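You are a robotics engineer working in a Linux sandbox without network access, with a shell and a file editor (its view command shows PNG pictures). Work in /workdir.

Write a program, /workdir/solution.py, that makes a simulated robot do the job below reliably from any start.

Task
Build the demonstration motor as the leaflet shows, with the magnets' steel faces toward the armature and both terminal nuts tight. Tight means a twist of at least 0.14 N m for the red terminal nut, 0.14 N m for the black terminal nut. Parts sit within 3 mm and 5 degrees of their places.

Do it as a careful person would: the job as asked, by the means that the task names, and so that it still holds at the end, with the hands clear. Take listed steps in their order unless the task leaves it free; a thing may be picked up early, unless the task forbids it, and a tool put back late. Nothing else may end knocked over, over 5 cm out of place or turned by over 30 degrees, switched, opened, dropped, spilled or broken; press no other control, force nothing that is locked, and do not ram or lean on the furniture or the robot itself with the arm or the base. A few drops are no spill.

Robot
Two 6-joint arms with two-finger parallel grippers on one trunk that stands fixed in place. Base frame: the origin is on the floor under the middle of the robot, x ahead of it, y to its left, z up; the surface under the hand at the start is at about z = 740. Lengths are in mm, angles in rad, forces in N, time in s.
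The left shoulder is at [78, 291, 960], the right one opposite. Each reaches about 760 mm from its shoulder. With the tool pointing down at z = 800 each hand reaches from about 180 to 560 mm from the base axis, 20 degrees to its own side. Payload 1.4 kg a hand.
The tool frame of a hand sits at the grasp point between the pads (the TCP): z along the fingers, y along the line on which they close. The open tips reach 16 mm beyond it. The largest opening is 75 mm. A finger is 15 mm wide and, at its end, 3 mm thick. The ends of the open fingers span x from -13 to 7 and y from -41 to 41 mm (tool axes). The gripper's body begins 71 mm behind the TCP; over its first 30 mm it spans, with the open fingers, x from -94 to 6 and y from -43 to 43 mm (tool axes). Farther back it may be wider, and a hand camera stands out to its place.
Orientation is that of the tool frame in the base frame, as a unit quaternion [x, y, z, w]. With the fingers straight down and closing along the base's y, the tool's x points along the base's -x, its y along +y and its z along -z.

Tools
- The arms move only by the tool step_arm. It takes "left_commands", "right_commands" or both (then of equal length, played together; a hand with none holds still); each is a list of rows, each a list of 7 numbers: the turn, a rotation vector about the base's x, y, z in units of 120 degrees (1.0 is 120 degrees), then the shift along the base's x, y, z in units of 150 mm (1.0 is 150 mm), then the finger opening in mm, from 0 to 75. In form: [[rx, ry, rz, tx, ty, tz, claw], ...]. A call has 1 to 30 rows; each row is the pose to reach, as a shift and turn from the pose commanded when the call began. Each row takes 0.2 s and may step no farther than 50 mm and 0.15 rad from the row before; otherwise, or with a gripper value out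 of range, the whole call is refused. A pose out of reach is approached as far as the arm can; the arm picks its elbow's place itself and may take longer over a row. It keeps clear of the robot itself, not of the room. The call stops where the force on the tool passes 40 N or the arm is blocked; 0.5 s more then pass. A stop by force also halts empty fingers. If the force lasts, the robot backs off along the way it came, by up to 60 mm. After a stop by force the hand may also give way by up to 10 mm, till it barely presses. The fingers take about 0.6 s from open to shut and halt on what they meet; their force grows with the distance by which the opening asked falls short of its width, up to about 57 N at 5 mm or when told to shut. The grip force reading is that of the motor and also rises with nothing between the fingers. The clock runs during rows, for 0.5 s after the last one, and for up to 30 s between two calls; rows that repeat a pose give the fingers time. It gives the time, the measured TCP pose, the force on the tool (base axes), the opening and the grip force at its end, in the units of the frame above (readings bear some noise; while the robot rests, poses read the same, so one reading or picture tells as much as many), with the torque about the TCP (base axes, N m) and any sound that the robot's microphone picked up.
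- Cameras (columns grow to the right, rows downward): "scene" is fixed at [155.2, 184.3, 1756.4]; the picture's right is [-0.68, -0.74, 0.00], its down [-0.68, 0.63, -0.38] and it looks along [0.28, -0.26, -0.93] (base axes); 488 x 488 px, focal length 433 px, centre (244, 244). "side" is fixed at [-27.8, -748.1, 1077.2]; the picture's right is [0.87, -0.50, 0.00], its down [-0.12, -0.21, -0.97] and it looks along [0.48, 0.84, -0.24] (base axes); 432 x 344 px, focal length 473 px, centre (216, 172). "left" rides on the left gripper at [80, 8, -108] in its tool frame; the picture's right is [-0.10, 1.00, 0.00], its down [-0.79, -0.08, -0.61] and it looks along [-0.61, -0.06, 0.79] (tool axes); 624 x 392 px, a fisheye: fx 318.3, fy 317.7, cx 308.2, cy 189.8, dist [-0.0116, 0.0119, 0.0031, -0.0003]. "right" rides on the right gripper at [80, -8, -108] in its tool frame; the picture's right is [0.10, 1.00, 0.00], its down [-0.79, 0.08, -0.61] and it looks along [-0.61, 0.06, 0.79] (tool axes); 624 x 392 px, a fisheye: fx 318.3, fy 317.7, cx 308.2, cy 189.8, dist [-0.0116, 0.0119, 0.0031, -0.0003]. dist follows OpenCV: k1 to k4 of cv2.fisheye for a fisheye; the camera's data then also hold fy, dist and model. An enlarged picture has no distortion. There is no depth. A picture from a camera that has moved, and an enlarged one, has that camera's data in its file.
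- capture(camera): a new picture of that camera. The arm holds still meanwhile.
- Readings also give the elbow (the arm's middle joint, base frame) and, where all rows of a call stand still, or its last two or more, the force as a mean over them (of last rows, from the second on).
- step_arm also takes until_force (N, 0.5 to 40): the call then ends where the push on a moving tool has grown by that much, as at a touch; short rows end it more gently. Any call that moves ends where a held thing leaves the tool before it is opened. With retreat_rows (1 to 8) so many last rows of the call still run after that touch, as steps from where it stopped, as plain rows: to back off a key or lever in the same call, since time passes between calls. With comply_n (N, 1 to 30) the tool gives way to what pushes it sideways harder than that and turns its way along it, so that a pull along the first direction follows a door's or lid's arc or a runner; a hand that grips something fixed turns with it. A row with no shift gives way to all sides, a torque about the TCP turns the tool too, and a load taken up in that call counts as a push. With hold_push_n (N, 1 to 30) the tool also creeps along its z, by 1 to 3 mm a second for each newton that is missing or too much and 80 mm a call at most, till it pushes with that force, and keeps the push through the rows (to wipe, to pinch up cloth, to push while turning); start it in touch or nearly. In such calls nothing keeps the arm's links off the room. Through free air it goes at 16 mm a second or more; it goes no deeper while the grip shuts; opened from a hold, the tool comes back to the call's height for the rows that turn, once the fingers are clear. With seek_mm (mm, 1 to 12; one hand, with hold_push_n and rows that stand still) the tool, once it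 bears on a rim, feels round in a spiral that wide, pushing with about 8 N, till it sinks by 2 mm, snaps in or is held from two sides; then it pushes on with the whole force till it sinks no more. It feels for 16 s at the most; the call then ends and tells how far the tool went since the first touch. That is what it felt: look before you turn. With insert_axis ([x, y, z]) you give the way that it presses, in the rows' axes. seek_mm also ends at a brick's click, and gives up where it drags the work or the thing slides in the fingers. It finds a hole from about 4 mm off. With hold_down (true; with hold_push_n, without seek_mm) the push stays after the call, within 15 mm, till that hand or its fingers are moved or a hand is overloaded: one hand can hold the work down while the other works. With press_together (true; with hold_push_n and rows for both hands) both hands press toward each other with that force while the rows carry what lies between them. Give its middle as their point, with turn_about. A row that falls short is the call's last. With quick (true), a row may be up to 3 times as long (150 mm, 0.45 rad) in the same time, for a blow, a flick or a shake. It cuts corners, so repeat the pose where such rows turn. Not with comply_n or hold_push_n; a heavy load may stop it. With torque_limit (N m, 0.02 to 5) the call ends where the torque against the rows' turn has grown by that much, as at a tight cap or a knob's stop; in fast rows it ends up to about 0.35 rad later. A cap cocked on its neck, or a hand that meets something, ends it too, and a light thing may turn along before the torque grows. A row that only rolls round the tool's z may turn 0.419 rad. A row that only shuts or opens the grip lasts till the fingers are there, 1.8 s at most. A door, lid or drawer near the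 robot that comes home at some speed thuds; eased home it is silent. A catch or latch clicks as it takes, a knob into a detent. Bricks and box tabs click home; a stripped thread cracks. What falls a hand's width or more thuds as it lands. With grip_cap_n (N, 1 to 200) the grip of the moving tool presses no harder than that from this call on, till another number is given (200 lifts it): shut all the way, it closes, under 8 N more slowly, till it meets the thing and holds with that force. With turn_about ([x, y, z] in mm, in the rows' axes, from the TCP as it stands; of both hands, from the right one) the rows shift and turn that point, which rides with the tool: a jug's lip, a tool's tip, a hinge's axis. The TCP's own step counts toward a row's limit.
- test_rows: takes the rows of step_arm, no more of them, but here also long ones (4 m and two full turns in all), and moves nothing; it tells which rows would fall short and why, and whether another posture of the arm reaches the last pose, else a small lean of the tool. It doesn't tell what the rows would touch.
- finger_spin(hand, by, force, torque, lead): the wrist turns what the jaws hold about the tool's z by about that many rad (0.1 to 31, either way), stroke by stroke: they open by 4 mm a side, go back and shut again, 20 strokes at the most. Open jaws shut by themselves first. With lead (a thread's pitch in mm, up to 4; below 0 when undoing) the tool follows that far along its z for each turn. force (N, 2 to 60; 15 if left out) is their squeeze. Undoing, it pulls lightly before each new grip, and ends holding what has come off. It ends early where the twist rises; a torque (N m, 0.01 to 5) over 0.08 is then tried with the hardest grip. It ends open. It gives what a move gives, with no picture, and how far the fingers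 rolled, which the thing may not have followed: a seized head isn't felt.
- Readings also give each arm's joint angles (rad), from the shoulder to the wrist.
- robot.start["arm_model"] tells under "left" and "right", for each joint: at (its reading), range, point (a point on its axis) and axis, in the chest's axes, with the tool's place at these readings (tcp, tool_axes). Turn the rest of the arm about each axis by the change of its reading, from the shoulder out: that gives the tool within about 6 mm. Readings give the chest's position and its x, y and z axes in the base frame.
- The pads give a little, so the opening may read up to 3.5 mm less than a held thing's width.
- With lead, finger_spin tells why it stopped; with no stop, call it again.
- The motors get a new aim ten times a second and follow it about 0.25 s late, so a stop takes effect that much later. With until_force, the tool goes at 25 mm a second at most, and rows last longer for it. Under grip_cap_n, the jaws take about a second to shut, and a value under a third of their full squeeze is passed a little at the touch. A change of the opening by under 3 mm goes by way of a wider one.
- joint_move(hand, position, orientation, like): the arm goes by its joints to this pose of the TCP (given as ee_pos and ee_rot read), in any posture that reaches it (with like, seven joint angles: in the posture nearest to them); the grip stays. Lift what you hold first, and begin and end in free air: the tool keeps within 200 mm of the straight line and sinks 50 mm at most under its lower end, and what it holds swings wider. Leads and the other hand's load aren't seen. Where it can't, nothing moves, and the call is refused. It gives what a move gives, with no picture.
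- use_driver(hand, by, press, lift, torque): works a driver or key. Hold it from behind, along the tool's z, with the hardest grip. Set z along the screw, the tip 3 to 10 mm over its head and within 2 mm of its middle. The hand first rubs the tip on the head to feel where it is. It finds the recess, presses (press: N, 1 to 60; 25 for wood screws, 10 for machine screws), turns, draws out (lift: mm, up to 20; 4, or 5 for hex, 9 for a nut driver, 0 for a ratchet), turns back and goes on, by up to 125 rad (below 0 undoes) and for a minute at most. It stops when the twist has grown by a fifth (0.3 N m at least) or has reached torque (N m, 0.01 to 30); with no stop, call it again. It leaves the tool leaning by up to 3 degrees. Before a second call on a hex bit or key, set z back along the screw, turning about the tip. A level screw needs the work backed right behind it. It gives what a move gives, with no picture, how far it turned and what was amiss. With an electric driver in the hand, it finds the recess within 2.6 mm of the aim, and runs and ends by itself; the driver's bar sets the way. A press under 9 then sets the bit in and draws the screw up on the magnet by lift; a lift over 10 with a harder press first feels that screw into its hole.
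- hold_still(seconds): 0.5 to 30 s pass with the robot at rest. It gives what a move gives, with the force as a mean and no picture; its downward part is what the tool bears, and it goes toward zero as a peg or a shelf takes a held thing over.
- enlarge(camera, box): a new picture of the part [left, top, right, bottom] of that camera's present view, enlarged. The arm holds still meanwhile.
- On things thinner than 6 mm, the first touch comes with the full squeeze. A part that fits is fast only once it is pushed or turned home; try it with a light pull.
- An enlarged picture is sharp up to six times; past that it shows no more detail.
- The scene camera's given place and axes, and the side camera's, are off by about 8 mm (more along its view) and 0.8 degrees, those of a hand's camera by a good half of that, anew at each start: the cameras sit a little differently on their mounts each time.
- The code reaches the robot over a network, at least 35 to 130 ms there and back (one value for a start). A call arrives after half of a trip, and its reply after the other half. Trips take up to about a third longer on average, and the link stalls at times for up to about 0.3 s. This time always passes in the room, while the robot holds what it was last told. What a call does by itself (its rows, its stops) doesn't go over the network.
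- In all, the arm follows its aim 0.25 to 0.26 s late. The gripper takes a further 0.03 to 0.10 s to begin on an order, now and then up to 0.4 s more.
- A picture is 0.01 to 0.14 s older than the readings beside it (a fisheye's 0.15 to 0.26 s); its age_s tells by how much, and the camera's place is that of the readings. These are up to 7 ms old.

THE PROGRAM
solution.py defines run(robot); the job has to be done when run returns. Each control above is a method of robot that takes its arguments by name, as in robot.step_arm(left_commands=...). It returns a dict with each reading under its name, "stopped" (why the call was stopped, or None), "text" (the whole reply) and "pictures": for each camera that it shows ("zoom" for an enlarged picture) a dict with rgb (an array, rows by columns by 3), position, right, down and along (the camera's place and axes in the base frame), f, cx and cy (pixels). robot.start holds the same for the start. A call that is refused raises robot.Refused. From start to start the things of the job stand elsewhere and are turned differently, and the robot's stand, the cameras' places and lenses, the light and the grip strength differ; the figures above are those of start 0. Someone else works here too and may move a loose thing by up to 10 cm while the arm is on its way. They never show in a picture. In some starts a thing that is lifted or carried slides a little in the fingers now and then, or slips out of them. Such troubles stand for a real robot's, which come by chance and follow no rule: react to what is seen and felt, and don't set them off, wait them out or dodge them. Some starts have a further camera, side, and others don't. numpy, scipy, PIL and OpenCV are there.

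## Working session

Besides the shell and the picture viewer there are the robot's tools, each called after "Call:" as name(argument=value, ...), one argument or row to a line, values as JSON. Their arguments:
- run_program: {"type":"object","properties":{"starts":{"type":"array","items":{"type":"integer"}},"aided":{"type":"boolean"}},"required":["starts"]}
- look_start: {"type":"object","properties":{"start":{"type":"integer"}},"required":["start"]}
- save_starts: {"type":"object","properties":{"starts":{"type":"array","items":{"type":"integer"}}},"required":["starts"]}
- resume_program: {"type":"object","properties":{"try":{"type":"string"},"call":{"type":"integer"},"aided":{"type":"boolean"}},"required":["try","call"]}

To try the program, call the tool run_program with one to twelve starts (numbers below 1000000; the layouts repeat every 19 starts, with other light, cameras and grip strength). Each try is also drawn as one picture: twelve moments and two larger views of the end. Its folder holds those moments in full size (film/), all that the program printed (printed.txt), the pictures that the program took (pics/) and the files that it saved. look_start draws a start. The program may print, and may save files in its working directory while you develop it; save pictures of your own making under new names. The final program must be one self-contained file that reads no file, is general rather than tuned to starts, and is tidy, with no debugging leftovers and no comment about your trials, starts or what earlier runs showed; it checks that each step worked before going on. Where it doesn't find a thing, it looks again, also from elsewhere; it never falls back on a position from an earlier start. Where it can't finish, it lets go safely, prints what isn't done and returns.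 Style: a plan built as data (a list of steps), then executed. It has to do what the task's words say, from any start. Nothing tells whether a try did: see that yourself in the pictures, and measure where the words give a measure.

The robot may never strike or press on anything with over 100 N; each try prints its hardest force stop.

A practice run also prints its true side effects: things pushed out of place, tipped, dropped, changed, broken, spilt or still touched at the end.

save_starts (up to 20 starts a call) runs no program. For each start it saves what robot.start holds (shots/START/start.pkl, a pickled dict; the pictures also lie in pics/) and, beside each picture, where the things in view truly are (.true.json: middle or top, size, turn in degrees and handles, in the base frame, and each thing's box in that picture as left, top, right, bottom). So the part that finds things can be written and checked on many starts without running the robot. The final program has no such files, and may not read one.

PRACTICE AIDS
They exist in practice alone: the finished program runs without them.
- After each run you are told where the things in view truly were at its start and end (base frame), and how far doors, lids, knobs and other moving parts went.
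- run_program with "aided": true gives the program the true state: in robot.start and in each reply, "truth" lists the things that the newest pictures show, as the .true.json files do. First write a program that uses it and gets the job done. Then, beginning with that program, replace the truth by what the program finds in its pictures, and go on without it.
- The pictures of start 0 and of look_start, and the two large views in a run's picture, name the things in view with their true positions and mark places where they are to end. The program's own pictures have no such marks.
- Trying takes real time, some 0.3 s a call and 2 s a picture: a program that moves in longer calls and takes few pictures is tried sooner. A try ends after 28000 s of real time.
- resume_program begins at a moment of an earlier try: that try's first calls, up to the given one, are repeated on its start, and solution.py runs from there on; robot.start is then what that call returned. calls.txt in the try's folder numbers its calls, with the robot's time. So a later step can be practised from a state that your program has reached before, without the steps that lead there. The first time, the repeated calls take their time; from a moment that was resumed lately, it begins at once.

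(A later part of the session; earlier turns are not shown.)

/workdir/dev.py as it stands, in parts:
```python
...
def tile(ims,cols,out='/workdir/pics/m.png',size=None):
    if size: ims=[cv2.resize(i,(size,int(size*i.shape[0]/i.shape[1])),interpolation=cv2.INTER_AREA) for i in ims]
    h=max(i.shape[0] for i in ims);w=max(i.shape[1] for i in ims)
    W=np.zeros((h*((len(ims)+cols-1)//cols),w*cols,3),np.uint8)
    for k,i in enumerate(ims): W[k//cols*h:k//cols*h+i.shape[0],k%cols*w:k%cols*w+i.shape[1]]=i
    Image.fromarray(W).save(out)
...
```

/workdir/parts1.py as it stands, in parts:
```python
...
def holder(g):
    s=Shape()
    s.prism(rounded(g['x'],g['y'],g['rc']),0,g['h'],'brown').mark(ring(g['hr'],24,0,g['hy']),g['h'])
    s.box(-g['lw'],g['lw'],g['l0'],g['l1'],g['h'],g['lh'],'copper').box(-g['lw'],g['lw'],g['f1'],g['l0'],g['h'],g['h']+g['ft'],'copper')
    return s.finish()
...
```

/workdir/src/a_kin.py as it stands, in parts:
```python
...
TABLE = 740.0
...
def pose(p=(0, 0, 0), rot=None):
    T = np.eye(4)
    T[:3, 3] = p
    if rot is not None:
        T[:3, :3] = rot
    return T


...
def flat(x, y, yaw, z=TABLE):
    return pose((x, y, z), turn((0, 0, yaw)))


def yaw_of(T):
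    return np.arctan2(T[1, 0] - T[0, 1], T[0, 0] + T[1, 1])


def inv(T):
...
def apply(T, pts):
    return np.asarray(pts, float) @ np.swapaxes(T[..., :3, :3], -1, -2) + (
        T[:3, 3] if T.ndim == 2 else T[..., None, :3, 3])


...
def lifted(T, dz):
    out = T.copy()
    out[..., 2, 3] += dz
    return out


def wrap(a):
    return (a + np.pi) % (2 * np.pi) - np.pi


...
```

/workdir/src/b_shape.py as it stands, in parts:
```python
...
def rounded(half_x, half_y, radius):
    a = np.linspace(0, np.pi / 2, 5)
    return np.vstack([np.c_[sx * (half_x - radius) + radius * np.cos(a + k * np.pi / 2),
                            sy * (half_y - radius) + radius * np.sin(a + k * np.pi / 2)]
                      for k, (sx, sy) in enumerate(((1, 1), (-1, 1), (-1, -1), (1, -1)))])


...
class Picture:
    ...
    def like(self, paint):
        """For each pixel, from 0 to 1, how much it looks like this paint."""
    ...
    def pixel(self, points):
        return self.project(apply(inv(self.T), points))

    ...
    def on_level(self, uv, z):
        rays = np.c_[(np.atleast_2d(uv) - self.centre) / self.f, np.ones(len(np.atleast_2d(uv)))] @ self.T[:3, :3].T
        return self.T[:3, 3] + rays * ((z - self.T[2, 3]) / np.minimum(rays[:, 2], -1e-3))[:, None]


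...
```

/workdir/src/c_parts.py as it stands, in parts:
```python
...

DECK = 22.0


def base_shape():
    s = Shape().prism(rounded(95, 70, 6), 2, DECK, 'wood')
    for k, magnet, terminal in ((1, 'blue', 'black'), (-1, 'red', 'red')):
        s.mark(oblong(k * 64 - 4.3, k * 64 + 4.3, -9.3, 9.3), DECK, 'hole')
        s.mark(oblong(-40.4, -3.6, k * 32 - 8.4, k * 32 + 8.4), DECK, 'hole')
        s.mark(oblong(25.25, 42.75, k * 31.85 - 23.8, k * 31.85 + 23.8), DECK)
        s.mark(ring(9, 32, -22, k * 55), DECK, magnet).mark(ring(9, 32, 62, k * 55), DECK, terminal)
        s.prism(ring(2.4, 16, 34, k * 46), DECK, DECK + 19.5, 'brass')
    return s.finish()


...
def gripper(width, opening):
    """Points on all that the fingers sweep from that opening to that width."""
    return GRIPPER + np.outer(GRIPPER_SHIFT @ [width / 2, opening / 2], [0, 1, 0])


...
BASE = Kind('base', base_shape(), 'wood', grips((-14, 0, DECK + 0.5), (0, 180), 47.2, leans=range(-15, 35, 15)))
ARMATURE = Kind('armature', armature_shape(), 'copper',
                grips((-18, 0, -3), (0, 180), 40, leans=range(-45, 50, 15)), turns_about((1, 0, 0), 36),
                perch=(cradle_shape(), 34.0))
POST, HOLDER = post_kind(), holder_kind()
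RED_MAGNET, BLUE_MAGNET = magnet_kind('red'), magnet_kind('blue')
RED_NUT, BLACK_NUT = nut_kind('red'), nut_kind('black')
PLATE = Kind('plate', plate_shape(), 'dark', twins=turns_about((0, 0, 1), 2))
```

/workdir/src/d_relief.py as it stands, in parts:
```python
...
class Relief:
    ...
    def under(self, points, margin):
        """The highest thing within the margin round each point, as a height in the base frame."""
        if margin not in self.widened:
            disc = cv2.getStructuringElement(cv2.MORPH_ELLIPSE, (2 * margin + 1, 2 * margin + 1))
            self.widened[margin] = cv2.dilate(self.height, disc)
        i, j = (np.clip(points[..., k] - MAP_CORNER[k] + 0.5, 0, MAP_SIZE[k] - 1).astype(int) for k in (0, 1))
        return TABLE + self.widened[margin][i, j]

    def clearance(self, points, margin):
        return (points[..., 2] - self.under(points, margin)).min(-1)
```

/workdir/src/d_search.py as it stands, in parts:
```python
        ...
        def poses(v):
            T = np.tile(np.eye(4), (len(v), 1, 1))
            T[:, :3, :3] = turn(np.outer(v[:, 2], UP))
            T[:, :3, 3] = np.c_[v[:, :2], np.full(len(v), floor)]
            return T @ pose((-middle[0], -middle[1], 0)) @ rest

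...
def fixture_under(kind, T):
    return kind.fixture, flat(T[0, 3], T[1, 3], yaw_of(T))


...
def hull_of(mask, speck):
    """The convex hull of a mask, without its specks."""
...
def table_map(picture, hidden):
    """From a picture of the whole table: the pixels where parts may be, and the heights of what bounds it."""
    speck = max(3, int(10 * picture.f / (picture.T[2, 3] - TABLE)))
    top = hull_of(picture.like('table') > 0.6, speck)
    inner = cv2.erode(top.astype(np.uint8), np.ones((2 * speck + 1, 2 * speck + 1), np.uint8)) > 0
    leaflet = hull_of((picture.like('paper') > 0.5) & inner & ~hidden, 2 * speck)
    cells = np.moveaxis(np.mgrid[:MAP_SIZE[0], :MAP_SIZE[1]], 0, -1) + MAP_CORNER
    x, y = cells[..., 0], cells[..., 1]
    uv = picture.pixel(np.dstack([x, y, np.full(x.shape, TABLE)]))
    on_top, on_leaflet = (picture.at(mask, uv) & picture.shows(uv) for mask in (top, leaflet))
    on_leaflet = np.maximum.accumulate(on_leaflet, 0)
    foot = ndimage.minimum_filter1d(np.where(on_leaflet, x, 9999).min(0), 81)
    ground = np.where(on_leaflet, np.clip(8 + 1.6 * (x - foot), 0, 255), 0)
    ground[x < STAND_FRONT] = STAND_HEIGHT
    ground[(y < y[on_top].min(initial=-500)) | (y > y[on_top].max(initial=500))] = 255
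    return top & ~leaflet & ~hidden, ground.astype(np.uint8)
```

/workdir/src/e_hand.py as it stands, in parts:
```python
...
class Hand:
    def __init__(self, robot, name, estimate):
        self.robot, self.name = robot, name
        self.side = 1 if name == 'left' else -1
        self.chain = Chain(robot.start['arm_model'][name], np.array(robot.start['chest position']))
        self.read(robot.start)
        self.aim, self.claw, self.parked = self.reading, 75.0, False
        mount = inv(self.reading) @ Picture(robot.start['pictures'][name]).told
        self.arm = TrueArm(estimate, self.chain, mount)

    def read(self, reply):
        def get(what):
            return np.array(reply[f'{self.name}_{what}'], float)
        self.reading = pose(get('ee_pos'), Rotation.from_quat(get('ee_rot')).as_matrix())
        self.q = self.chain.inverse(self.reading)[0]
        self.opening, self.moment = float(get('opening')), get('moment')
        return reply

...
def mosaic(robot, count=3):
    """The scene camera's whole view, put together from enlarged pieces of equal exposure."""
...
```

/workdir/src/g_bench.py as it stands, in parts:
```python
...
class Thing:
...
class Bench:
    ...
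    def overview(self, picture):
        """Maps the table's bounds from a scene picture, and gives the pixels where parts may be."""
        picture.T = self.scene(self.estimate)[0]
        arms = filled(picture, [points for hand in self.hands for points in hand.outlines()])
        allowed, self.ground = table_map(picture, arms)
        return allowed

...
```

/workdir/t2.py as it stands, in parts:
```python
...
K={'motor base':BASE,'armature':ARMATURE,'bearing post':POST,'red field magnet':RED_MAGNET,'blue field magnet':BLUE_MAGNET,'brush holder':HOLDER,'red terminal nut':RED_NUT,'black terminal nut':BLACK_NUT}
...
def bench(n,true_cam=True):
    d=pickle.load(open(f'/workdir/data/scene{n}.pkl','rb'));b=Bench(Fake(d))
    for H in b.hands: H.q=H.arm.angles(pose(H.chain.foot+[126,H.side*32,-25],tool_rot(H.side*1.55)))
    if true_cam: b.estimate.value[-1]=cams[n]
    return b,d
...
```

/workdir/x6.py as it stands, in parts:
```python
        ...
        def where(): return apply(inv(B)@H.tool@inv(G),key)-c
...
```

View /workdir/pics/m.png

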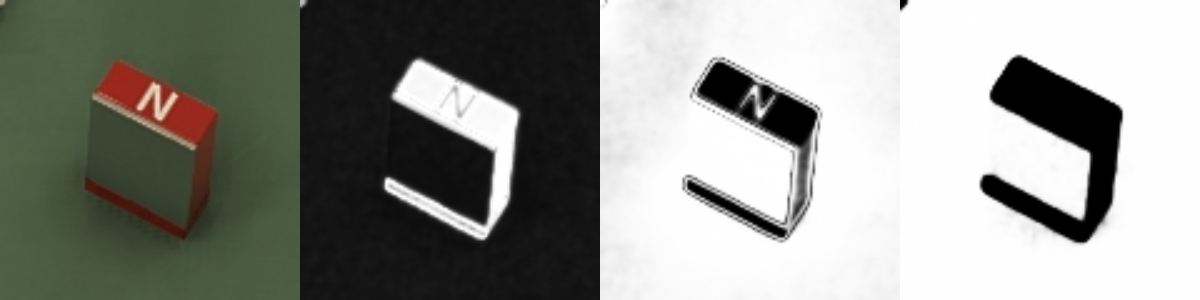

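```bash
cd /workdir && python3 - <<'EOF'
p='src/d_search.py';s=open(p).read()
s=s.replace("""    inner = cv2.erode(top.astype(np.uint8), np.ones((2 * speck + 1, 2 * speck + 1), np.uint8)) > 0
    leaflet = hull_of((picture.like('paper') > 0.5) & inner & ~hidden, 2 * speck)
""","""    paper = (picture.like('paper') > 0.5) & ~hidden
    leaflet = hull_of(paper & ndimage.minimum_filter(top, 2 * speck + 1), 2 * speck)
    leaflet = hull_of(paper & ndimage.maximum_filter(leaflet, 8 * speck + 1), speck)
""")
open(p,'w').write(s)
EOF
(python3 t2.py $(seq 20 38) > t2.out &) ; ls runs | tr '\n' ' '; ls runs/017*; d=$(ls -d runs/017* | head -1); f=$(ls $d/*.py 2>/dev/null| head -1); [ -n "$f" ] && awk '/^def run/,0' $f; tail -45 $d/printed.txt | cut -c1-150
```

```text
002_start7 003_start7 004_start7 004_start9 005_start7 006_start7 007_start7 008_start7 009_start7 009_start9 010_start7 011_start7 012_start7 013_start7 014_start7 015_start7 016_start7 017_start7 018_start19 019_start20 019_start21 019_start22 019_start23 019_start24 019_start25 019_start26 019_start27 019_start28 019_start29 019_start30 019_start31 020_start32 020_start33 020_start34 020_start35 020_start36 020_start37 020_start38 021_start38 calls.txt
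film
film.png
pics
printed.txt
solution.py
v000.jpg
v001.jpg
v002.jpg
v003.jpg
v004.jpg
v005.jpg
v006.jpg
v007.jpg
v008.jpg
v009.jpg
def run(robot):
    r=robot.start
    z=R.from_quat(r['left_ee_rot']).as_matrix()[:,2]
    def rows(angles,claws,d=np.zeros(3)): return [[*map(float,z*a/np.radians(120)),*map(float,d/150),float(c)] for a,c in zip(angles,claws)]
    at=0.;q0=r['left_joint angles'][6];n=0
    def pic():
        nonlocal n
        p=robot.enlarge(camera='left',box=[220,100,420,300]);print('    ',tr(p))
        Image.fromarray(p['pictures']['zoom']['rgb']).save(f'v{n:03d}.jpg');n+=1
    r=robot.step_arm(left_commands=rows([0,0],[18,18],np.array([2,-2,0])),grip_cap_n=20)
    for k in range(40):
        b=-0.9-at
        r=robot.step_arm(left_commands=rows([0,b/4,b/2,b*.75,b,b,b],[27]*6+[0]));at=-0.9
        home=np.array(r['left_ee_pos'])
        r=robot.step_arm(left_commands=rows(list(np.arange(1,9)*.2)+[1.6],[0]*9),torque_limit=0.1)
        st=r['stopped'];qb=r['left_joint angles'][6]
        at=(q0-qb) if st else .7
        if st or k%6==0: print(k,r['time'],'op',r['left_opening'],'q',qb,'Mz',r['left_moment'][2],r['left_ee_pos'],st or '')
        if st and k>10: break
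    pic()
    for rep in range(2):
        b=-0.5-at
        r=robot.step_arm(left_commands=rows([0],[28]))
        r=robot.step_arm(left_commands=rows([b/4,b/2,b*.75,b,b,b,b],[28]*6+[0],home-r['left_ee_pos']),grip_cap_n=200);at=-.5
        r=robot.step_arm(left_commands=rows([0]*3,[0]*3))
        print('gripped',r['left_opening'],r['left_grasp_force'],r['left_ee_pos'],r['left_moment'],r['left_joint angles'][6]);pic()
        for k in range(8 if rep==0 else 14):
            r=robot.step_arm(left_commands=rows([.02,.04,.04,.04],[0]*4));at+=.04
            print(k,'cmd',round(q0-at,3),'q',r['left_joint angles'][6],'M',r['left_moment'],'F',r['left_mean force'],r['left_ee_pos'],r['left_opening'],extra(r))
            if k%4==3: pic()
            if r['stopped']: break
        pic()
0 1030.9 op 19.1 q 0.314 Mz 0.03 [429.3, 31.5, 796.9] 
6 1069.4 op 18.9 q 0.316 Mz -0.03 [427.5, 31.3, 797.2] 
12 1108.5 op 18.9 q 0.314 Mz 0.03 [426.6, 31.4, 793.8] 
18 1150.0 op 18.8 q 0.312 Mz 0.02 [427.5, 33.4, 794.2] 
24 1188.3 op 19.1 q 1.646 Mz -0.08 [433.6, 26.6, 795.8] stopped in row 3 (left hand): the torque grew by the amount asked; the commanded pose is now t
     [([404.0, -13.0, 760.0], 5.0), ([433.0, 36.0, 779.0], 78.0)]
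gripped 18.6 54.3 [434.3, 29.4, 796.3] [0.14, 0.14, -0.01] 1.454
     [([404.0, -13.0, 760.0], 5.0), ([434.0, 36.0, 779.0], 78.0)]
0 cmd 1.411 q 1.436 M [0.12, 0.32, 0.08] F [-1.64, -0.08, 0.09] [433.5, 28.9, 796.1] 18.6 []
1 cmd 1.371 q 1.389 M [-0.21, -0.25, 0.11] F [-4.97, 2.21, 0.22] [434.0, 29.4, 796.0] 18.6 []
2 cmd 1.331 q 1.354 M [0.13, 0.3, 0.12] F [-2.06, 0.98, 0.08] [434.2, 29.1, 796.7] 18.6 []
3 cmd 1.291 q 1.326 M [0.09, 0.06, 0.14] F [0.33, -0.53, 0.69] [433.9, 28.9, 796.2] 18.6 []
     [([404.0, -13.0, 760.0], 5.0), ([434.0, 36.0, 779.0], 71.0)]
4 cmd 1.251 q 1.281 M [-0.17, -0.13, 0.2] F [-3.45, 1.94, -0.07] [433.5, 28.8, 796.0] 18.6 []
5 cmd 1.211 q 1.248 M [0.15, 0.11, 0.17] F [-2.47, -0.09, 0.02] [433.6, 29.1, 795.9] 18.6 []
6 cmd 1.171 q 1.206 M [0.0, 0.12, 0.18] F [-2.41, 0.58, 0.12] [433.6, 28.9, 795.8] 18.6 []
7 cmd 1.131 q 1.176 M [0.05, 0.15, 0.15] F [-3.14, 1.37, 0.04] [433.0, 28.3, 795.9] 18.5 []
     [([405.0, -13.0, 760.0], 4.0), ([435.0, 36.0, 779.0], 63.0)]
     [([405.0, -13.0, 760.0], 4.0), ([435.0, 36.0, 779.0], 63.0)]
gripped 18.3 54.2 [435.0, 29.2, 790.8] [-0.2, 0.02, -0.02] 1.449
     [([405.0, -12.0, 761.0], 5.0), ([435.0, 36.0, 779.0], 63.0)]
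0 cmd 1.411 q 1.438 M [-0.09, -0.04, 0.19] F [-2.11, 0.56, 0.1] [434.9, 29.4, 790.8] 18.3 []
1 cmd 1.371 q 1.408 M [0.01, 0.06, 0.18] F [-0.13, -0.75, 0.15] [435.6, 28.9, 790.8] 18.3 []
2 cmd 1.331 q 1.363 M [-0.22, -0.13, 0.22] F [-0.68, -0.61, 0.02] [437.7, 28.7, 790.3] 18.3 []
3 cmd 1.291 q 1.332 M [0.1, 0.18, 0.14] F [1.39, -1.87, 0.24] [437.8, 27.7, 790.8] 18.3 []
     [([407.0, -13.0, 761.0], 2.0), ([439.0, 35.0, 779.0], 57.0)]
4 cmd 1.251 q 1.297 M [0.29, 0.31, 0.21] F [-1.25, -0.81, 0.41] [437.9, 26.9, 791.3] 18.3 []
5 cmd 1.211 q 1.26 M [0.1, 0.19, 0.22] F [-1.68, -0.5, 0.07] [437.5, 26.6, 791.3] 18.3 []
6 cmd 1.171 q 1.225 M [0.22, 0.12, 0.29] F [-0.21, -1.72, 0.02] [437.5, 25.6, 791.0] 18.3 []
7 cmd 1.131 q 1.19 M [0.12, 0.15, 0.24] F [0.28, -1.77, 0.03] [437.9, 25.1, 790.9] 18.9 []
     [([406.0, -15.0, 761.0], 0.0), ([441.0, 31.0, 779.0], 49.0)]
8 cmd 1.091 q 1.152 M [0.27, 0.24, 0.27] F [-0.14, -1.79, 0.29] [438.2, 24.0, 791.2] 18.9 []
9 cmd 1.051 q 1.121 M [0.12, 0.23, 0.27] F [1.69, -2.73, -0.07] [437.7, 23.1, 791.0] 18.9 []
10 cmd 1.011 q 1.075 M [0.26, 0.2, 0.23] F [-1.12, -1.04, 0.02] [437.2, 23.6, 791.2] 18.9 []
11 cmd 0.971 q 1.042 M [0.27, 0.38, 0.29] F [-0.05, -2.0, 0.01] [437.0, 22.2, 791.4] 18.9 []
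     [([403.0, -17.0, 761.0], -3.0), ([440.0, 27.0, 780.0], 40.0)]
12 cmd 0.931 q 1.005 M [0.28, 0.26, 0.27] F [1.44, -3.61, 0.33] [435.8, 19.8, 791.8] 18.9 []
13 cmd 0.891 q 0.967 M [0.24, 0.27, 0.28] F [-2.52, -1.07, 0.2] [435.6, 19.6, 792.3] 18.9 []
     [([400.0, -19.0, 762.0], -6.0), ([439.0, 23.0, 780.0], 36.0)]
```

```bash
cd /workdir && cat t2.out | cut -c1-170 | grep -c '!!'; grep '!!' t2.out; grep -E "IN |-- |push" runs/015_start7/printed.txt | awk '{print $1,$2,$3}' | sort | uniq -c | head -40; grep -E "^red +(dither|tilt)" runs/015_start7/printed.txt | cut -c1-120| head -14; python3 -c "
import pickle;d=pickle.load(open('data/scene20.pkl','rb'));print(d['start']['arm_model']['left']['range'])"
```

```text
0
[[-2.58309, 3.01942], [-1.53589, 2.05949], [0.0, 0.0], [0.03491, 3.05433], [-1.53589, 1.53589], [0.03491, 3.10669], [-2.05949, 2.05949]]
```

```bash
cd /workdir && cat t2.out | wc -l; for d in runs/01[345]_start7; do echo $d; grep -cE "dither" $d/printed.txt; done; f=$(grep -lE "dither" runs/01*/printed.txt | tail -1); grep -E "IN |-- " $f | awk '{print $1,$2,$3}' | sort | uniq -c | tr '\n' ';'; grep -E "^red +(dither|tilt)|push" $f | cut -c1-110| head -30
```

```text
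0
runs/013_start7
0
runs/014_start7
33
runs/015_start7
0
      9 bnut dither --;      3 bnut dither IN;      3 bnut plain --;      3 bnut plain IN;      3 bnut tilt --;      3 bnut tilt IN;      1 h1 dither --;      6 h1 dither IN;      2 h1 plain --;      4 h1 plain IN;      2 h1 tilt --;      4 h1 tilt IN;      7 post1 dither IN;      2 post1 plain --;      4 post1 plain IN;      6 post1 tilt IN;      5 red dither --;      2 red dither IN;      4 red plain --;      2 red plain IN;      2 red tilt --;      4 red tilt IN; push 0 [ 0.14 -0.31  0.82] [ 0.6 -0.5  0.9]
 push -5 [-0.08 -0.59  0.42] [ 0.7 -0.8  4.3]
 push -10 [ 0.13 -0.41  0.12] [0.8 0.1 6.7]
red dither --  [0.  0.5 3.5] [3.7 3.7 0.4] G [-0.3 -0.3  0.   0.1  0.3  0.1] 35.6
red dither --  [4.  3.3 6.9] [-1.3 -2.1 -0.2] G [ 0.2 -0.3 -0.6 -0.1  0.  -0.1] 35.6
red dither --  [-3.  -3.2 -3.7] [-2.6 -2.9  0. ] G [ 0.  -0.1 -0.4  0.2  0.4 -0. ] 35.6
red dither --  [-0.7 -1.2 -3.6] [-0.4 -1.   0.2] G [-0.2 -0.4 -0.1  0.2  0.6 -0. ] 35.6
red dither IN  [ 0.  -1.  -3.6] [-0.3 -0.3 -6.8] G [-0.2 -0.4 -0.1  0.3  0.5  0. ] 35.6
red dither --  [3.4 0.7 4. ] [ 1.7 -0.2 -0.9] G [ 0.3 -0.3 -0.7  0.   0.2 -0.1] 35.6
red tilt   --  [1.2 0.5 7.2] [-4.   1.9 -1. ] G [ 0.5 -0.4 -0.8 -0.1 -0.  -0.2] 35.6
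red tilt   --  [-2.3 -0.7 -6. ] [-2.8  1.4  0.3] G [ 0.  -0.1 -0.2  0.3  0.5  0.1] 35.6
red tilt   IN  [-1.1  1.  -4. ] [-1.1  1.9 -8.3] G [ 0.5 -0.2 -0.7  0.1 -0.1 -0.1] 35.6
red tilt   IN  [ 1.2 -0.6  0.1] [-1.3  2.7 -8.6] G [ 0.2 -0.3 -0.4 -0.1  0.5 -0.2] 35.6
red tilt   IN  [-1.8 -2.1 -2.5] [-1.5  1.8 -7. ] G [ 0.1 -0.1 -0.3  0.3  0.4  0. ] 35.6
red tilt   IN  [-0.4 -0.4 -3. ] [-1.1  2.5 -3.5] G [ 0.4 -0.1 -0.6  0.3  0.2  0.1] 35.6
red dither IN  [0.5 2.1 3.2] [-1.2  1.1 -8.5] G [ 0.3 -0.4 -0.7 -0.   0.2 -0.2] 35.6
 push 0 [-0.03  0.63 -0.36] [-0.1 -0.1 -2. ]
 push -5 [ 0.52  0.79 -0.83] [-0.5 -0.1  0.9]
 push -10 [ 0.22  0.92 -1.23] [-0.2  1.6  3.5]
 push 0 [-0.71 -0.62  0.66] [-0.3  0.2  2.1]
 push -5 [-0.37 -0.85  0.46] [-0.9 -0.9  3.2]
 push -10 [-0.39 -0.71  0.24] [-0.2 -0.2  4.7]
 push 0 [-0.63  0.    5.41] [ 1.5 -0.9  3.3]
 push -5 [-0.52  0.1   5.12] [ 0.  -0.2  3.9]
 push -10 [-0.2   0.27  4.82] [-0.4 -0.2  6.4]
```

```bash
cd /workdir && cat t2.out | cut -c1-150 | grep '!!'; wc -l t2.out; cat > src/f_plan.py <<'EOF'


# ----------------------------------------------------------------------------
# Choosing grips, and where the base should stand
# ----------------------------------------------------------------------------

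HOVER = 45.0
PLAY_TO_TAKE, PLAY_TO_LEAVE, PLAY_TO_SPIN = 16.0, 9.0, 11.0
NEVER = 1e3
RELAY = 2.5
UNSTEADY = {POST: 3.0, ARMATURE: 6.0}


def reach_cost(hand, tools):
    """What it costs an arm to work at these true poses, and just above them; more where it has failed."""
    room = np.minimum(hand.arm.room(tools)[1], hand.arm.room(lifted(tools, HOVER))[1])
    lean = np.arccos(np.clip(-tools[..., 2, 2], -1, 1))
    cost = np.where(room < 0.05, NEVER, np.maximum(0, (0.25 - room) / 0.13) ** 2 + 1.5 * lean ** 2)
    for T in hand.failures:
        cost = cost + 3 * np.exp(-(((tools - T)[..., :3, :] / (0.7, 0.7, 0.7, 80)) ** 2).sum((-2, -1)))
    return cost


def crowding_cost(relief, tools, widths, play):
    """What it costs to have the gripper, that much wider open than the widths, at these poses."""
    cost = np.full(tools.shape[:-2], NEVER)
    steep = tools[..., 2, 2] < -0.55
    for width in np.unique(widths):
        chosen = steep & (widths == width)
        points = apply(tools[chosen], gripper(width, min(width + play, 75)))
        tight, snug, roomy = (relief.clearance(points, margin) for margin in (1, 4, 8))
        cost[chosen] = np.where(tight < 1, NEVER, 1.0 * (snug < 1) + 0.4 * (roomy < 1) + 0.3 * (tight < 2))
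    return cost


def grip_costs(hands, kind, T, relief, play):
    """The cost of each hand, grip and twin for a part at T."""
    tools = T @ kind.tools
    reach = np.array([reach_cost(hand, tools) for hand in hands])
    useful = (reach < NEVER).any(0)
    crowding = np.full(useful.shape, NEVER)
    widths = np.broadcast_to(kind.widths[:, None], useful.shape)
    crowding[useful] = crowding_cost(relief, tools[useful], widths[useful], play)
    return reach + crowding + kind.costs[:, None] / 2


def free_spots(relief, count=7):
    """Open places on the table, well apart, beginning with those that both arms reach best."""
    grid = np.array([(x, y, TABLE) for x in range(280, 520, 15) for y in range(-450, 451, 15)], float)
    near = np.hypot(grid[:, 0] - 340, 0.6 * grid[:, 1])
    near += 120 * (relief.under(grid, 70) > TABLE) + 1e4 * (relief.under(grid, 45) > TABLE)
    spots = []
    for _ in range(count):
        if near.min() < 1e4:
            spots.append(grid[near.argmin(), :2])
            near += 1e4 * (np.linalg.norm(grid[:, :2] - spots[-1], axis=1) < 110)
    return spots


def resting_places(kind, relief, rests, yaws):
    """Poses on open places of the table in which a part touches nothing else."""
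    places = np.array([flat(x, y, yaw) @ rest for x, y in free_spots(relief) for rest in rests for yaw in yaws])
    return places[(relief.under(apply(places, kind.shape.p[::7]), 10) <= TABLE).all(1)]


class Move:
    """One pick and place: the hand, its pose on the part, the grip's width and where the part goes."""

    def __init__(self, hand, grip, width, target=None, final=False, cost=0.0):
        self.hand, self.grip, self.width, self.target, self.final, self.cost = hand, grip, width, target, final, cost


def easiest_move(hands, kind, T, relief):
    """The easiest way to pick a part up; None if there is none."""
    take = grip_costs(hands, kind, T, relief, PLAY_TO_TAKE)
    h, g, i = np.unravel_index(take.argmin(), take.shape)
    return Move(hands[h], kind.tools[g, i], kind.widths[g]) if take.min() < NEVER else None


def next_move(hands, kind, T, goal, relief):
    """The first move of the cheapest way to the goal, if need be by way of the table; None if there is none."""
    take = grip_costs(hands, kind, T, relief, PLAY_TO_TAKE)
    targets, leave, onward = [goal], grip_costs(hands, kind, goal, relief, PLAY_TO_LEAVE)[None], np.zeros(1)
    fee = RELAY + UNSTEADY.get(kind, 0.0)
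    if (take.min(2) + leave[0].min(2)).min() > fee + take.min() + leave.min():
        yaws = np.radians(np.arange(0, 360, 30))
        relays = list(resting_places(kind, relief, kind.rests[:1], yaws[:1] if kind in NUTS else yaws))
        if T[2, 2] < 0.9 and len(kind.rests) > 1:
            relays += list(resting_places(kind, relief, kind.rests[1:], yaws[::2]))
        targets += relays
        leave = np.array([leave[0]] + [grip_costs(hands, kind, R, relief, PLAY_TO_TAKE) for R in relays])
        fees = fee + np.array([2.0 * (R[2, 2] < 0.9) for R in relays])
        onward = np.r_[0, np.full(len(relays), NEVER)]
        for _ in range(3):
            best = (leave.min(3) + onward[:, None, None]).min(0)
            onward[1:] = fees + (leave[1:].min(3) + best).min((1, 2))
    total = take.min(2) + leave.min(3) + onward[:, None, None]
    if total.min() >= NEVER:
        return None
    n, h, g = np.unravel_index(total.argmin(), total.shape)
    i, j = take[h, g].argmin(), leave[n, h, g].argmin()
    target = targets[n] @ kind.twins[j] @ inv(kind.twins[i])
    return Move(hands[h], kind.tools[g, i], kind.widths[g], target, n == 0, total.min())


ARC_STEP = 2 * np.pi / len(RED_NUT.twins)
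ARC_LENGTHS = (6, 5, 4, 3)


def spin_poses(seat):
    """Upright tool poses all round a nut, in the base's frame, with the fingertips just above the brush holder."""
    return lifted(seat.place, -5.5) @ seat.kind.tools[0]


def arc_costs(hands, stands, seat, relief, base):
    """For each hand, stand of the base, length and first pose: the cost of turning the nut through that arc."""
    tools = spin_poses(seat)
    widths = np.full(len(tools), seat.kind.widths[0])
    crowding = crowding_cost(relief, lifted(base @ tools, 2), widths, PLAY_TO_SPIN)
    each = np.array([reach_cost(hand, stands[:, None] @ tools) for hand in hands]) + crowding
    return np.stack([np.max([np.roll(each, -k, 2) for k in range(n + 1)], 0) + 0.2 * (6 - n) ** 2
                     for n in ARC_LENGTHS], 2)


def building_costs(bench, seats, stands):
    """What the whole job would cost with the base at each of these stands."""
    here, total = flat(450, 0, 0), np.zeros(len(stands))
    built, left = [(BASE.shape, here)], list(bench.loose)
    for seat in seats:
        kind, relief = seat.kind, Relief(built)
        widths = np.broadcast_to(kind.widths[:, None], kind.tools.shape[:2])
        crowding = crowding_cost(relief, here @ seat.place @ kind.tools, widths, PLAY_TO_LEAVE)
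        ways, twins = np.nonzero(crowding < NEVER)
        tools = stands[:, None] @ (seat.place @ kind.tools[ways, twins])
        leave = np.array([reach_cost(hand, tools) for hand in bench.hands]) + crowding[ways, twins] + kind.costs[ways] / 2
        cost = leave.min((0, 2)) + RELAY + UNSTEADY.get(kind, 0.0)
        for thing in [thing for thing in left if thing.kind is kind][:1]:
            left.remove(thing)
            take = grip_costs(bench.hands, kind, thing.T, bench.relief(thing), PLAY_TO_TAKE).min(2)
            cost = np.minimum(cost, (leave + (take - take.min())[:, None, ways]).min((0, 2)))
        total += cost
        if kind in NUTS:
            total += 2 * arc_costs(bench.hands, stands, seat, relief, here).min((0, 2, 3))
        built.append((kind.shape, here @ seat.place))
    return total


def drag_path(start, end, count=25):
    shift, twist = (end - start)[:2, 3], wrap(yaw_of(end) - yaw_of(start))
    return np.array([flat(*(start[:2, 3] + s * shift), yaw_of(start) + s * twist) for s in np.linspace(0, 1, count)])


def in_the_way(path, shape, T):
    """Whether a shape is too near to the base as that slides along a path."""
    points = apply(inv(path), apply(T, shape.p[::3]))[..., :2]
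    distance = np.linalg.norm(np.maximum(np.abs(points) - BASE_HALF, 0), axis=-1).min(1)
    return distance.min() < min(14, distance[0] - 1.5) or distance[-1] < min(26, distance[0])


def best_drag(bench, seats):
    """A worthwhile slide of the base: the move, and the loose parts in its way. None if it stands well."""
    base = bench.base
    stands = np.array([base] + [flat(x, y, yaw_of(base) + twist) for x in range(340, 500, 30)
                                for y in range(-180, 181, 30) for twist in np.radians(range(-100, 101, 20))])
    building = building_costs(bench, seats, stands)
    costs = building + 2.0 + np.linalg.norm((stands - base)[:, :2, 3], axis=1) / 150
    costs += np.abs(wrap(np.array([yaw_of(T) for T in stands]) - yaw_of(base))) / 1.5
    bounds, best, least = Relief([], bench.ground), None, building[0]
    for k in np.argsort(costs):
        if costs[k] >= min(least, NEVER):
            break
        path = drag_path(base, stands[k])
        if (bounds.under(apply(path, BASE.shape.corners), 6) > TABLE).any() or any(
                in_the_way(path, shape, T) for shape, T in bench.fixtures):
            continue
        blocking = [thing for thing in bench.loose if in_the_way(path, thing.kind.shape, thing.T)]
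        reach = np.array([reach_cost(hand, path[::3, None] @ BASE.tools[:, 0]).max(0) for hand in bench.hands])
        cost = costs[k] + reach.min() + RELAY * len(blocking)
        if cost < min(least, NEVER):
            h, g = np.unravel_index(reach.argmin(), reach.shape)
            least, best = cost, (Move(bench.hands[h], BASE.tools[g, 0], BASE.widths[g], stands[k]), blocking)
    return best
EOF
python3 - <<'EOF'
p='/workdir/src/c_parts.py';s=open(p).read()
s=s.replace("DECK = 22.0\n","DECK = 22.0\nBASE_HALF = (95, 70)\n").replace("rounded(95, 70, 6)","rounded(*BASE_HALF, 6)")
s=s.replace("RED_MAGNET, BLUE_MAGNET = magnet","MAGNETS = RED_MAGNET, BLUE_MAGNET = magnet").replace("RED_NUT, BLACK_NUT = nut_kind","NUTS = RED_NUT, BLACK_NUT = nut_kind")
open(p,'w').write(s)
p='/workdir/src/e_hand.py';s=open(p).read()
s=s.replace("        self.aim, self.claw, self.parked = self.reading, 75.0, False\n","        self.aim, self.claw, self.parked, self.failures = self.reading, 75.0, False, []\n")
open(p,'w').write(s)
EOF
cat > src/i_run.py <<'EOF'
class Seat:
    def __init__(self, kind, place, depth, aside=(0, 0)):
        self.kind, self.place, self.depth, self.aside = kind, place, depth, np.array([*aside, 0.0])
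SEATS=[Seat(POST,flat(64,0,0,DECK-12),12),Seat(POST,flat(-64,0,0,DECK-12),12),Seat(ARMATURE,flat(0,0,0,DECK+33.8),11),Seat(BLUE_MAGNET,flat(-22,32,np.pi,DECK-8),8),Seat(RED_MAGNET,flat(-22,-32,0,DECK-8),8),
Seat(HOLDER,flat(34,-31.85,0,DECK-3),22.5),Seat(HOLDER,flat(34,31.85,np.pi,DECK-3),22.5),Seat(BLACK_NUT,flat(34,46,0,DECK+15),4.5),Seat(RED_NUT,flat(34,-46,0,DECK+15),4.5)]
EOF
cat > t6.py <<'EOF'
exec(open('/workdir/t2.py').read().split("if __name__")[0])
def truebench(n):
    b,d=bench(n);p=mosaic(b.robot);b.overview(p)
    for t in d['truth']:
        k=K.get(t['name']);T=flat(*t['centre'][:2],np.radians(t['yaw']))
        if k is BASE: b.base=T
        elif k:
            if k.perch: T=T@k.perch[0];b.fixtures.append(fixture_under(k,T))
            if t['tilt']>45: T=T@pose((0,7,0))@k.rests[1]
            b.loose.append(Thing(k,T))
        elif 'plate' in t['name']: b.fixtures.append((PLATE.shape,T))
    return b
if __name__=='__main__':
 for n in map(int,sys.argv[1:]):
    b=truebench(n);t0=time.time();c0=building_costs(b,SEATS,b.base[None])[0];r=best_drag(b,SEATS);out=f'{n} base {b.base[0,3]:.0f},{b.base[1,3]:.0f},{np.degrees(yaw_of(b.base)):.0f} cost {c0:.1f} t{time.time()-t0:.0f}'
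    if r:
        m,bl=r;out+=f' -> {m.hand.name[0]} {m.target[0,3]:.0f},{m.target[1,3]:.0f},{np.degrees(yaw_of(m.target)):.0f} {[t.kind.name for t in bl]}';b.base=m.target
    out+=' |'
    for s in SEATS:
        for _ in range(4):
            ms=[(next_move(b.hands,s.kind,t.T,b.base@s.place,b.relief(t)),t) for t in b.loose if t.kind is s.kind]
            ms=[x for x in ms if x[0]]
            if not ms: out+=' NONE';break
            m,t=min(ms,key=lambda x:x[0].cost);out+=f' {m.hand.name[0]}{m.cost:.1f}'+('' if m.final else '>')
            if m.final: b.loose.remove(t);break
            t.T=m.target
        if s.kind in NUTS:
            a=arc_costs(b.hands,b.base[None],s,b.relief(),b.base);h,_,l,k=np.unravel_index(a.argmin(),a.shape);out+=f'(arc {"lr"[h]}{ARC_LENGTHS[l]} {a.min():.1f})'
        b.seated[s]=s.place
    print(out,f't{time.time()-t0:.0f}',flush=True)
EOF
python3 -c "
import pickle;d=pickle.load(open('data/scene20.pkl','rb'));print([(t['name'],t['centre']) for t in d['truth']])"; python3 t6.py $(seq 20 38)
```

```text
31 basee 86/38 | platee /82 | armate 69/21 | postt 76,70/33 | red mt /23!! | blue t 81/38 | brushr 88/41!! | red nt 85/45 | blackt 92/53 7 4 7
19 t2.out
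[('motor base', [482.0, -54.0, 760.0]), ('armature', [590.0, 215.0, 774.0]), ('bearing post', [470.0, 230.0, 771.0]), ('red field magnet', [407.0, -412.0, 770.0]), ('brush holder', [536.0, -310.0, 762.0]), ('bearing post', [470.0, 170.0, 771.0]), ('blue field magnet', [466.0, 66.0, 770.0]), ('brush holder', [520.0, -409.0, 762.0]), ('red terminal nut', [514.0, -206.0, 747.0]), ('black terminal nut', [436.0, -224.0, 747.0])]
20 base 482,-54,-1 cost 2019.1 t2 -> r 340,-60,19 [] | l0.2 l0.0 l0.0 l1.2 r1.2 r0.4 r0.4 r0.4(arc r6 0.4) r0.4(arc r6 0.4) t3
21 base 514,-84,89 cost 2019.1 t2 -> r 340,0,69 ['brush holder'] | l0.0 l0.0 l0.1 r1.2 r0.4 r0.4 NONE r0.4(arc r6 0.4) r0.4(arc l6 0.4) t3
22 base 499,-150,30 cost 2022.6 t2 -> r 340,-60,30 [] | l0.2 l0.2 l0.2 r0.4 r2.1 r1.3 r5.4> r0.4 r2.0(arc r6 0.4) r7.1> r2.4(arc r6 0.4) t4
23 base 480,28,-12 cost 4018.4 t2 -> l 340,-30,28 [] | l0.1 l0.0 l0.0 r5.8> r0.4 r0.4 r0.4 r1.3 r1.1(arc r6 0.4) r0.4(arc r6 0.4) t3
24 base 373,-17,10 cost 8.7 t2 | l0.2 l0.0 l0.2 r1.8 r1.2 r1.2 l3.3 r0.5(arc l6 0.4) r0.4(arc r6 0.4) t3
25 base 461,-85,13 cost 2016.3 t2 -> r 370,-60,33 [] | l0.2 l0.2 l0.1 r1.2 r3.9> r0.4 r1.3 r1.3 r0.4(arc r6 0.4) r1.3(arc r6 0.4) t3
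26 base 398,-11,4 cost 13.1 t2 | l0.3 l0.2 l0.4 r1.8 r1.2 r4.9> r1.3 r5.1> r1.3 r0.7(arc l6 0.6) r0.4(arc r6 0.4) t5
27 base 413,-43,81 cost 2012.1 t3 -> r 340,-30,41 [] | l0.0 l0.0 l0.0 r1.9 r1.2 r1.3 l3.3> r0.4 r0.4(arc r6 0.4) r2.8(arc r6 0.4) t3
28 base 394,-55,-162 cost 10.7 t3 -> r 340,0,-162 [] | l0.2 l0.3 l0.4 r3.5 r0.4 r0.4 r6.0> l0.4 r1.1(arc l6 0.4) r0.4(arc r6 0.4) t4
29 base 357,109,10 cost 9.5 t2 | l0.0 l0.0 l0.0 r2.3 l0.7 r1.3 r4.6> l1.3 l0.6(arc l6 0.4) r0.9(arc l6 0.4) t3
30 base 429,23,-62 cost 2016.9 t3 -> l 340,0,38 [] | l0.0 l0.0 l0.0 NONE r0.4 l0.4 l4.7> r0.4 r0.4(arc r6 0.6) r0.4(arc r6 0.4) t5
31 base 375,-62,-24 cost 15.2 t3 -> r 340,-60,36 [] | l0.2 l0.2 l0.2 r3.9> r0.4 r0.4 r0.6 r1.3 r1.1(arc r6 0.4) r0.4(arc r6 0.4) t3
32 base 502,43,-107 cost 2020.8 t2 -> l 340,30,-147 [] | l0.2 l0.2 l0.2 r1.2 r5.2> r0.4 r0.7 r3.3 l2.8(arc l6 0.4) r0.4(arc r6 0.4) t4
33 base 461,32,67 cost 2017.0 t3 -> l 340,60,27 [] | l0.0 l0.0 l0.0 r0.8 r4.8> l0.4 r0.4 r6.8> r1.3 r0.6(arc l5 0.6) r0.5(arc l6 0.4) t5
34 base 542,-58,-132 cost 2027.8 t3 -> r 370,-30,-112 ['blue magnet'] | l0.2 l0.0 l0.0 l2.0 r2.3 l1.4 l1.3 r0.4(arc r6 0.4) r0.4(arc l5 0.6) t4
35 base 499,-24,-98 cost 2020.6 t3 -> r 340,30,-138 ['black nut'] | l0.0 l0.0 l0.0 r1.2 r1.2 r2.2 r2.3 NONE(arc l6 0.4) r0.4(arc r5 0.6) t3
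36 base 397,-19,26 cost 7.6 t3 | l0.2 l0.0 l0.0 l1.4 r0.4 r0.4 r1.6 r1.2(arc l5 0.6) r2.0(arc r5 0.9) t3
37 base 542,89,73 cost 2024.8 t5 | l0.6 l0.8 l0.1 r4.5> l1.2 r4.5> l1.8 l2.2 r4.6> l1.3 l1.8(arc l3 2.5) l1.7(arc l6 1000.4) t7
38 base 561,96,-69 cost 5017.7 t3 -> l 340,0,-69 ['red magnet'] | l0.0 l0.0 l0.8 NONE NONE r3.7> l0.4 NONE r2.0(arc l5 1.6) r0.4(arc l6 0.4) t5
```

```bash
cd /workdir && cat > t7.py <<'EOF'
exec(open('/workdir/t6.py').read().split("if __name__")[0])
ims=[]
for n in map(int,sys.argv[1:]):
    b=truebench(n);h=b.relief().height[:780,180:1150]
    im=(h[::-1,::-1,None].repeat(3,2).astype(float)**.5*20).clip(0,255).astype(np.uint8).copy()
    for t in b.loose:
        c=grip_costs(b.hands,t.kind,t.T,b.relief(t),PLAY_TO_TAKE).min((1,2));x,y=t.T[:2,3]
        cv2.putText(im,f'{t.kind.name[:3]} {min(c[0],99):.0f},{min(c[1],99):.0f}',(int(969-(y+580)),int(779-(x-60))-15),0,.7,(255,255,0),2)
    ims.append(im)
tile(ims,2,size=560)
EOF
python3 t7.py 30 37 38 34
```

```text
Traceback (most recent call last):
  File "/workdir/t7.py", line 1, in <module>
    exec(open('/workdir/t6.py').read().split("if __name__")[0])
    ~~~~^^^^^^^^^^^^^^^^^^^^^^^^^^^^^^^^^^^^^^^^^^^^^^^^^^^^^^^
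  File "<string>", line 1
    exec(open('/workdir/t2.py').read().split("
                                             ^
SyntaxError: unterminated string literal (detected at line 1)
```

View /workdir/pics/m.png

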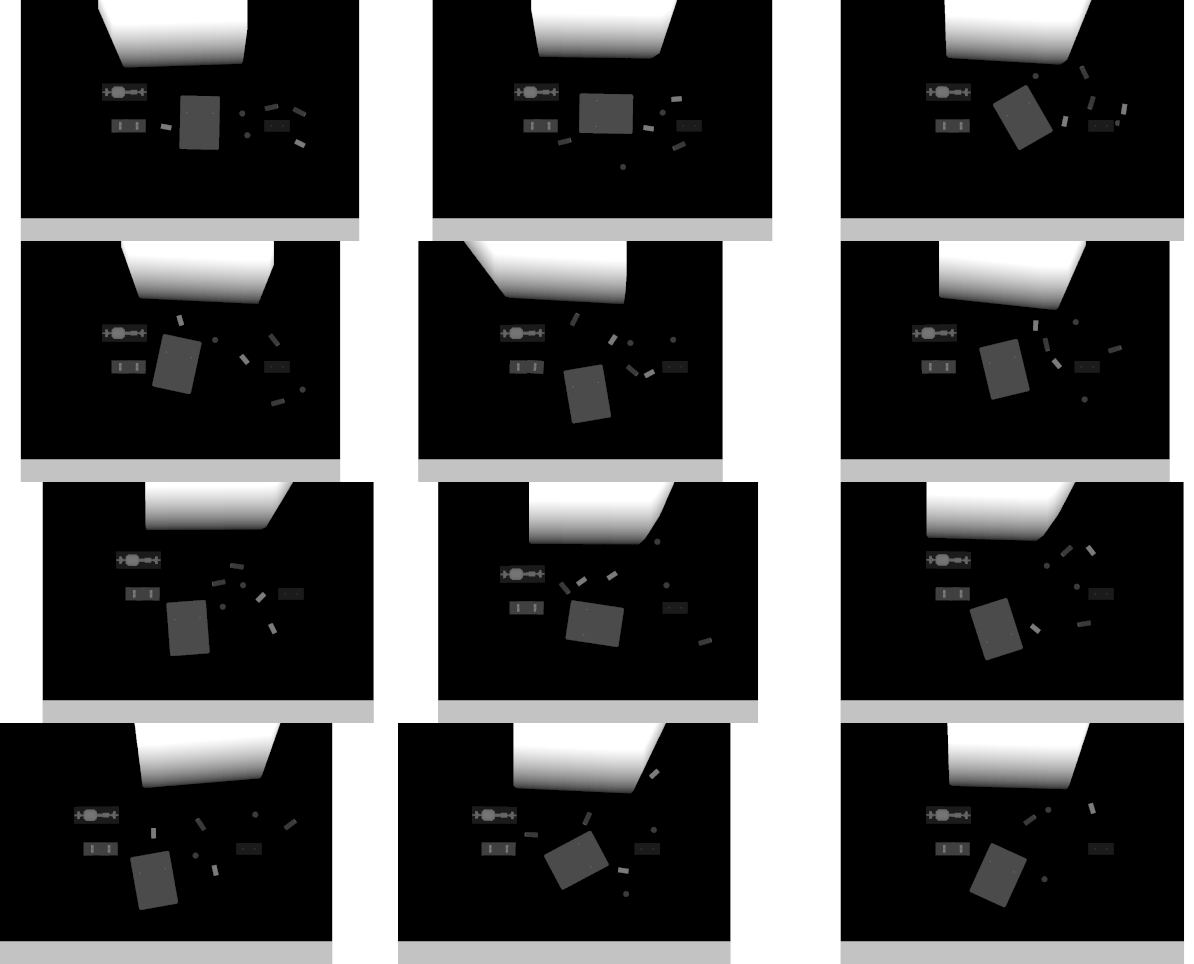

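```bash
cd /workdir && sed -i '1s/.*/exec(open("\/workdir\/t6.py").read().rsplit("if __name__",1)[0])/' t7.py && python3 t7.py 30 37 38 34
```

```text
(no output)
```

View /workdir/pics/m.png

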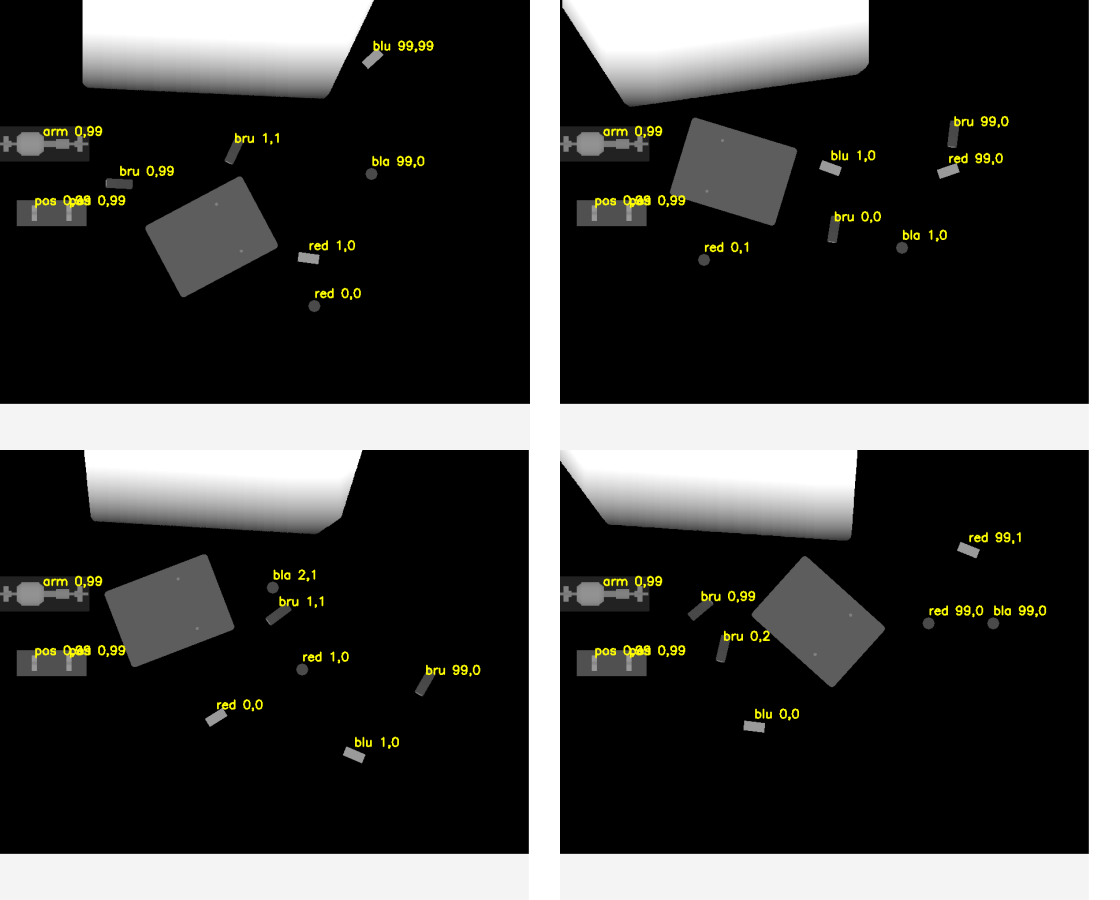

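```bash
cd /workdir && cat > t8.py <<'EOF'
exec(open('/workdir/t2.py').read().split("if __name__")[0])
from scipy.optimize import least_squares
ims=[]
for n in range(20,39):
    b,d=bench(n);p=mosaic(b.robot);b.overview(p)
    g=p.soft[...,1];m=((p.like('paper')>.5)).astype(np.uint8)
    m=cv2.morphologyEx(m,cv2.MORPH_OPEN,np.ones((5,5),np.uint8));m=cv2.morphologyEx(m,cv2.MORPH_CLOSE,np.ones((15,15),np.uint8))
    k,l,st,ce=cv2.connectedComponentsWithStats(m);u=p.pixel(np.array([740,-20,800.])).astype(int)
    near=l[u[1]-60:u[1]+60,u[0]-60:u[0]+60];i=np.bincount(near[near>0]).argmax()
    h=cv2.convexHull(cv2.findNonZero((l==i).astype(np.uint8)));q=cv2.approxPolyDP(h,25,True)[:,0].astype(float)
    if len(q)!=4: print(n,len(q));continue
    W=p.on_level(q,TABLE);o=np.argsort(W[:,0]);lo=o[:2][np.argsort(W[o[:2],1])];hi=o[2:][np.argsort(W[o[2:],1])];q=q[np.r_[lo,hi]]
    def f(v):
        x,y,yaw,w,L,a=v;return (p.pixel(apply(flat(x,y,yaw),[[0,-w/2,0],[0,w/2,0],[L*np.cos(a),-w/2,L*np.sin(a)],[L*np.cos(a),w/2,L*np.sin(a)]]))-q).ravel()
    r=least_squares(f,[700,0,0,420,300,1]);print(n,r.x*[1,1,57.3,1,1,57.3],round(r.cost))
EOF
python3 t8.py
```

```text
20 6
21 5
22 5
23 5
24 5
25 5
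26 6
27 5
28 6
29 5
30 5
31 5
32 5
33 5
34 5
35 5
36 5
37 5
38 5
```

```bash
cd /workdir && python3 - <<'EOF'
s=open('t8.py').read()
s=s.replace("    if len(q)!=4: print(n,len(q));continue\n","    im=p.rgb.clip(0,255).astype(np.uint8).copy();im[l==i,2]=200;cv2.polylines(im,[q.astype(np.int32)],True,(255,0,0),4);ims.append(im[:900,:1100])\n    if len(ims)==6: break\n    continue\n")+"tile(ims,3,size=380)\n"
open('t8b.py','w').write(s)
EOF
python3 t8b.py
```

```text
(no output)
```

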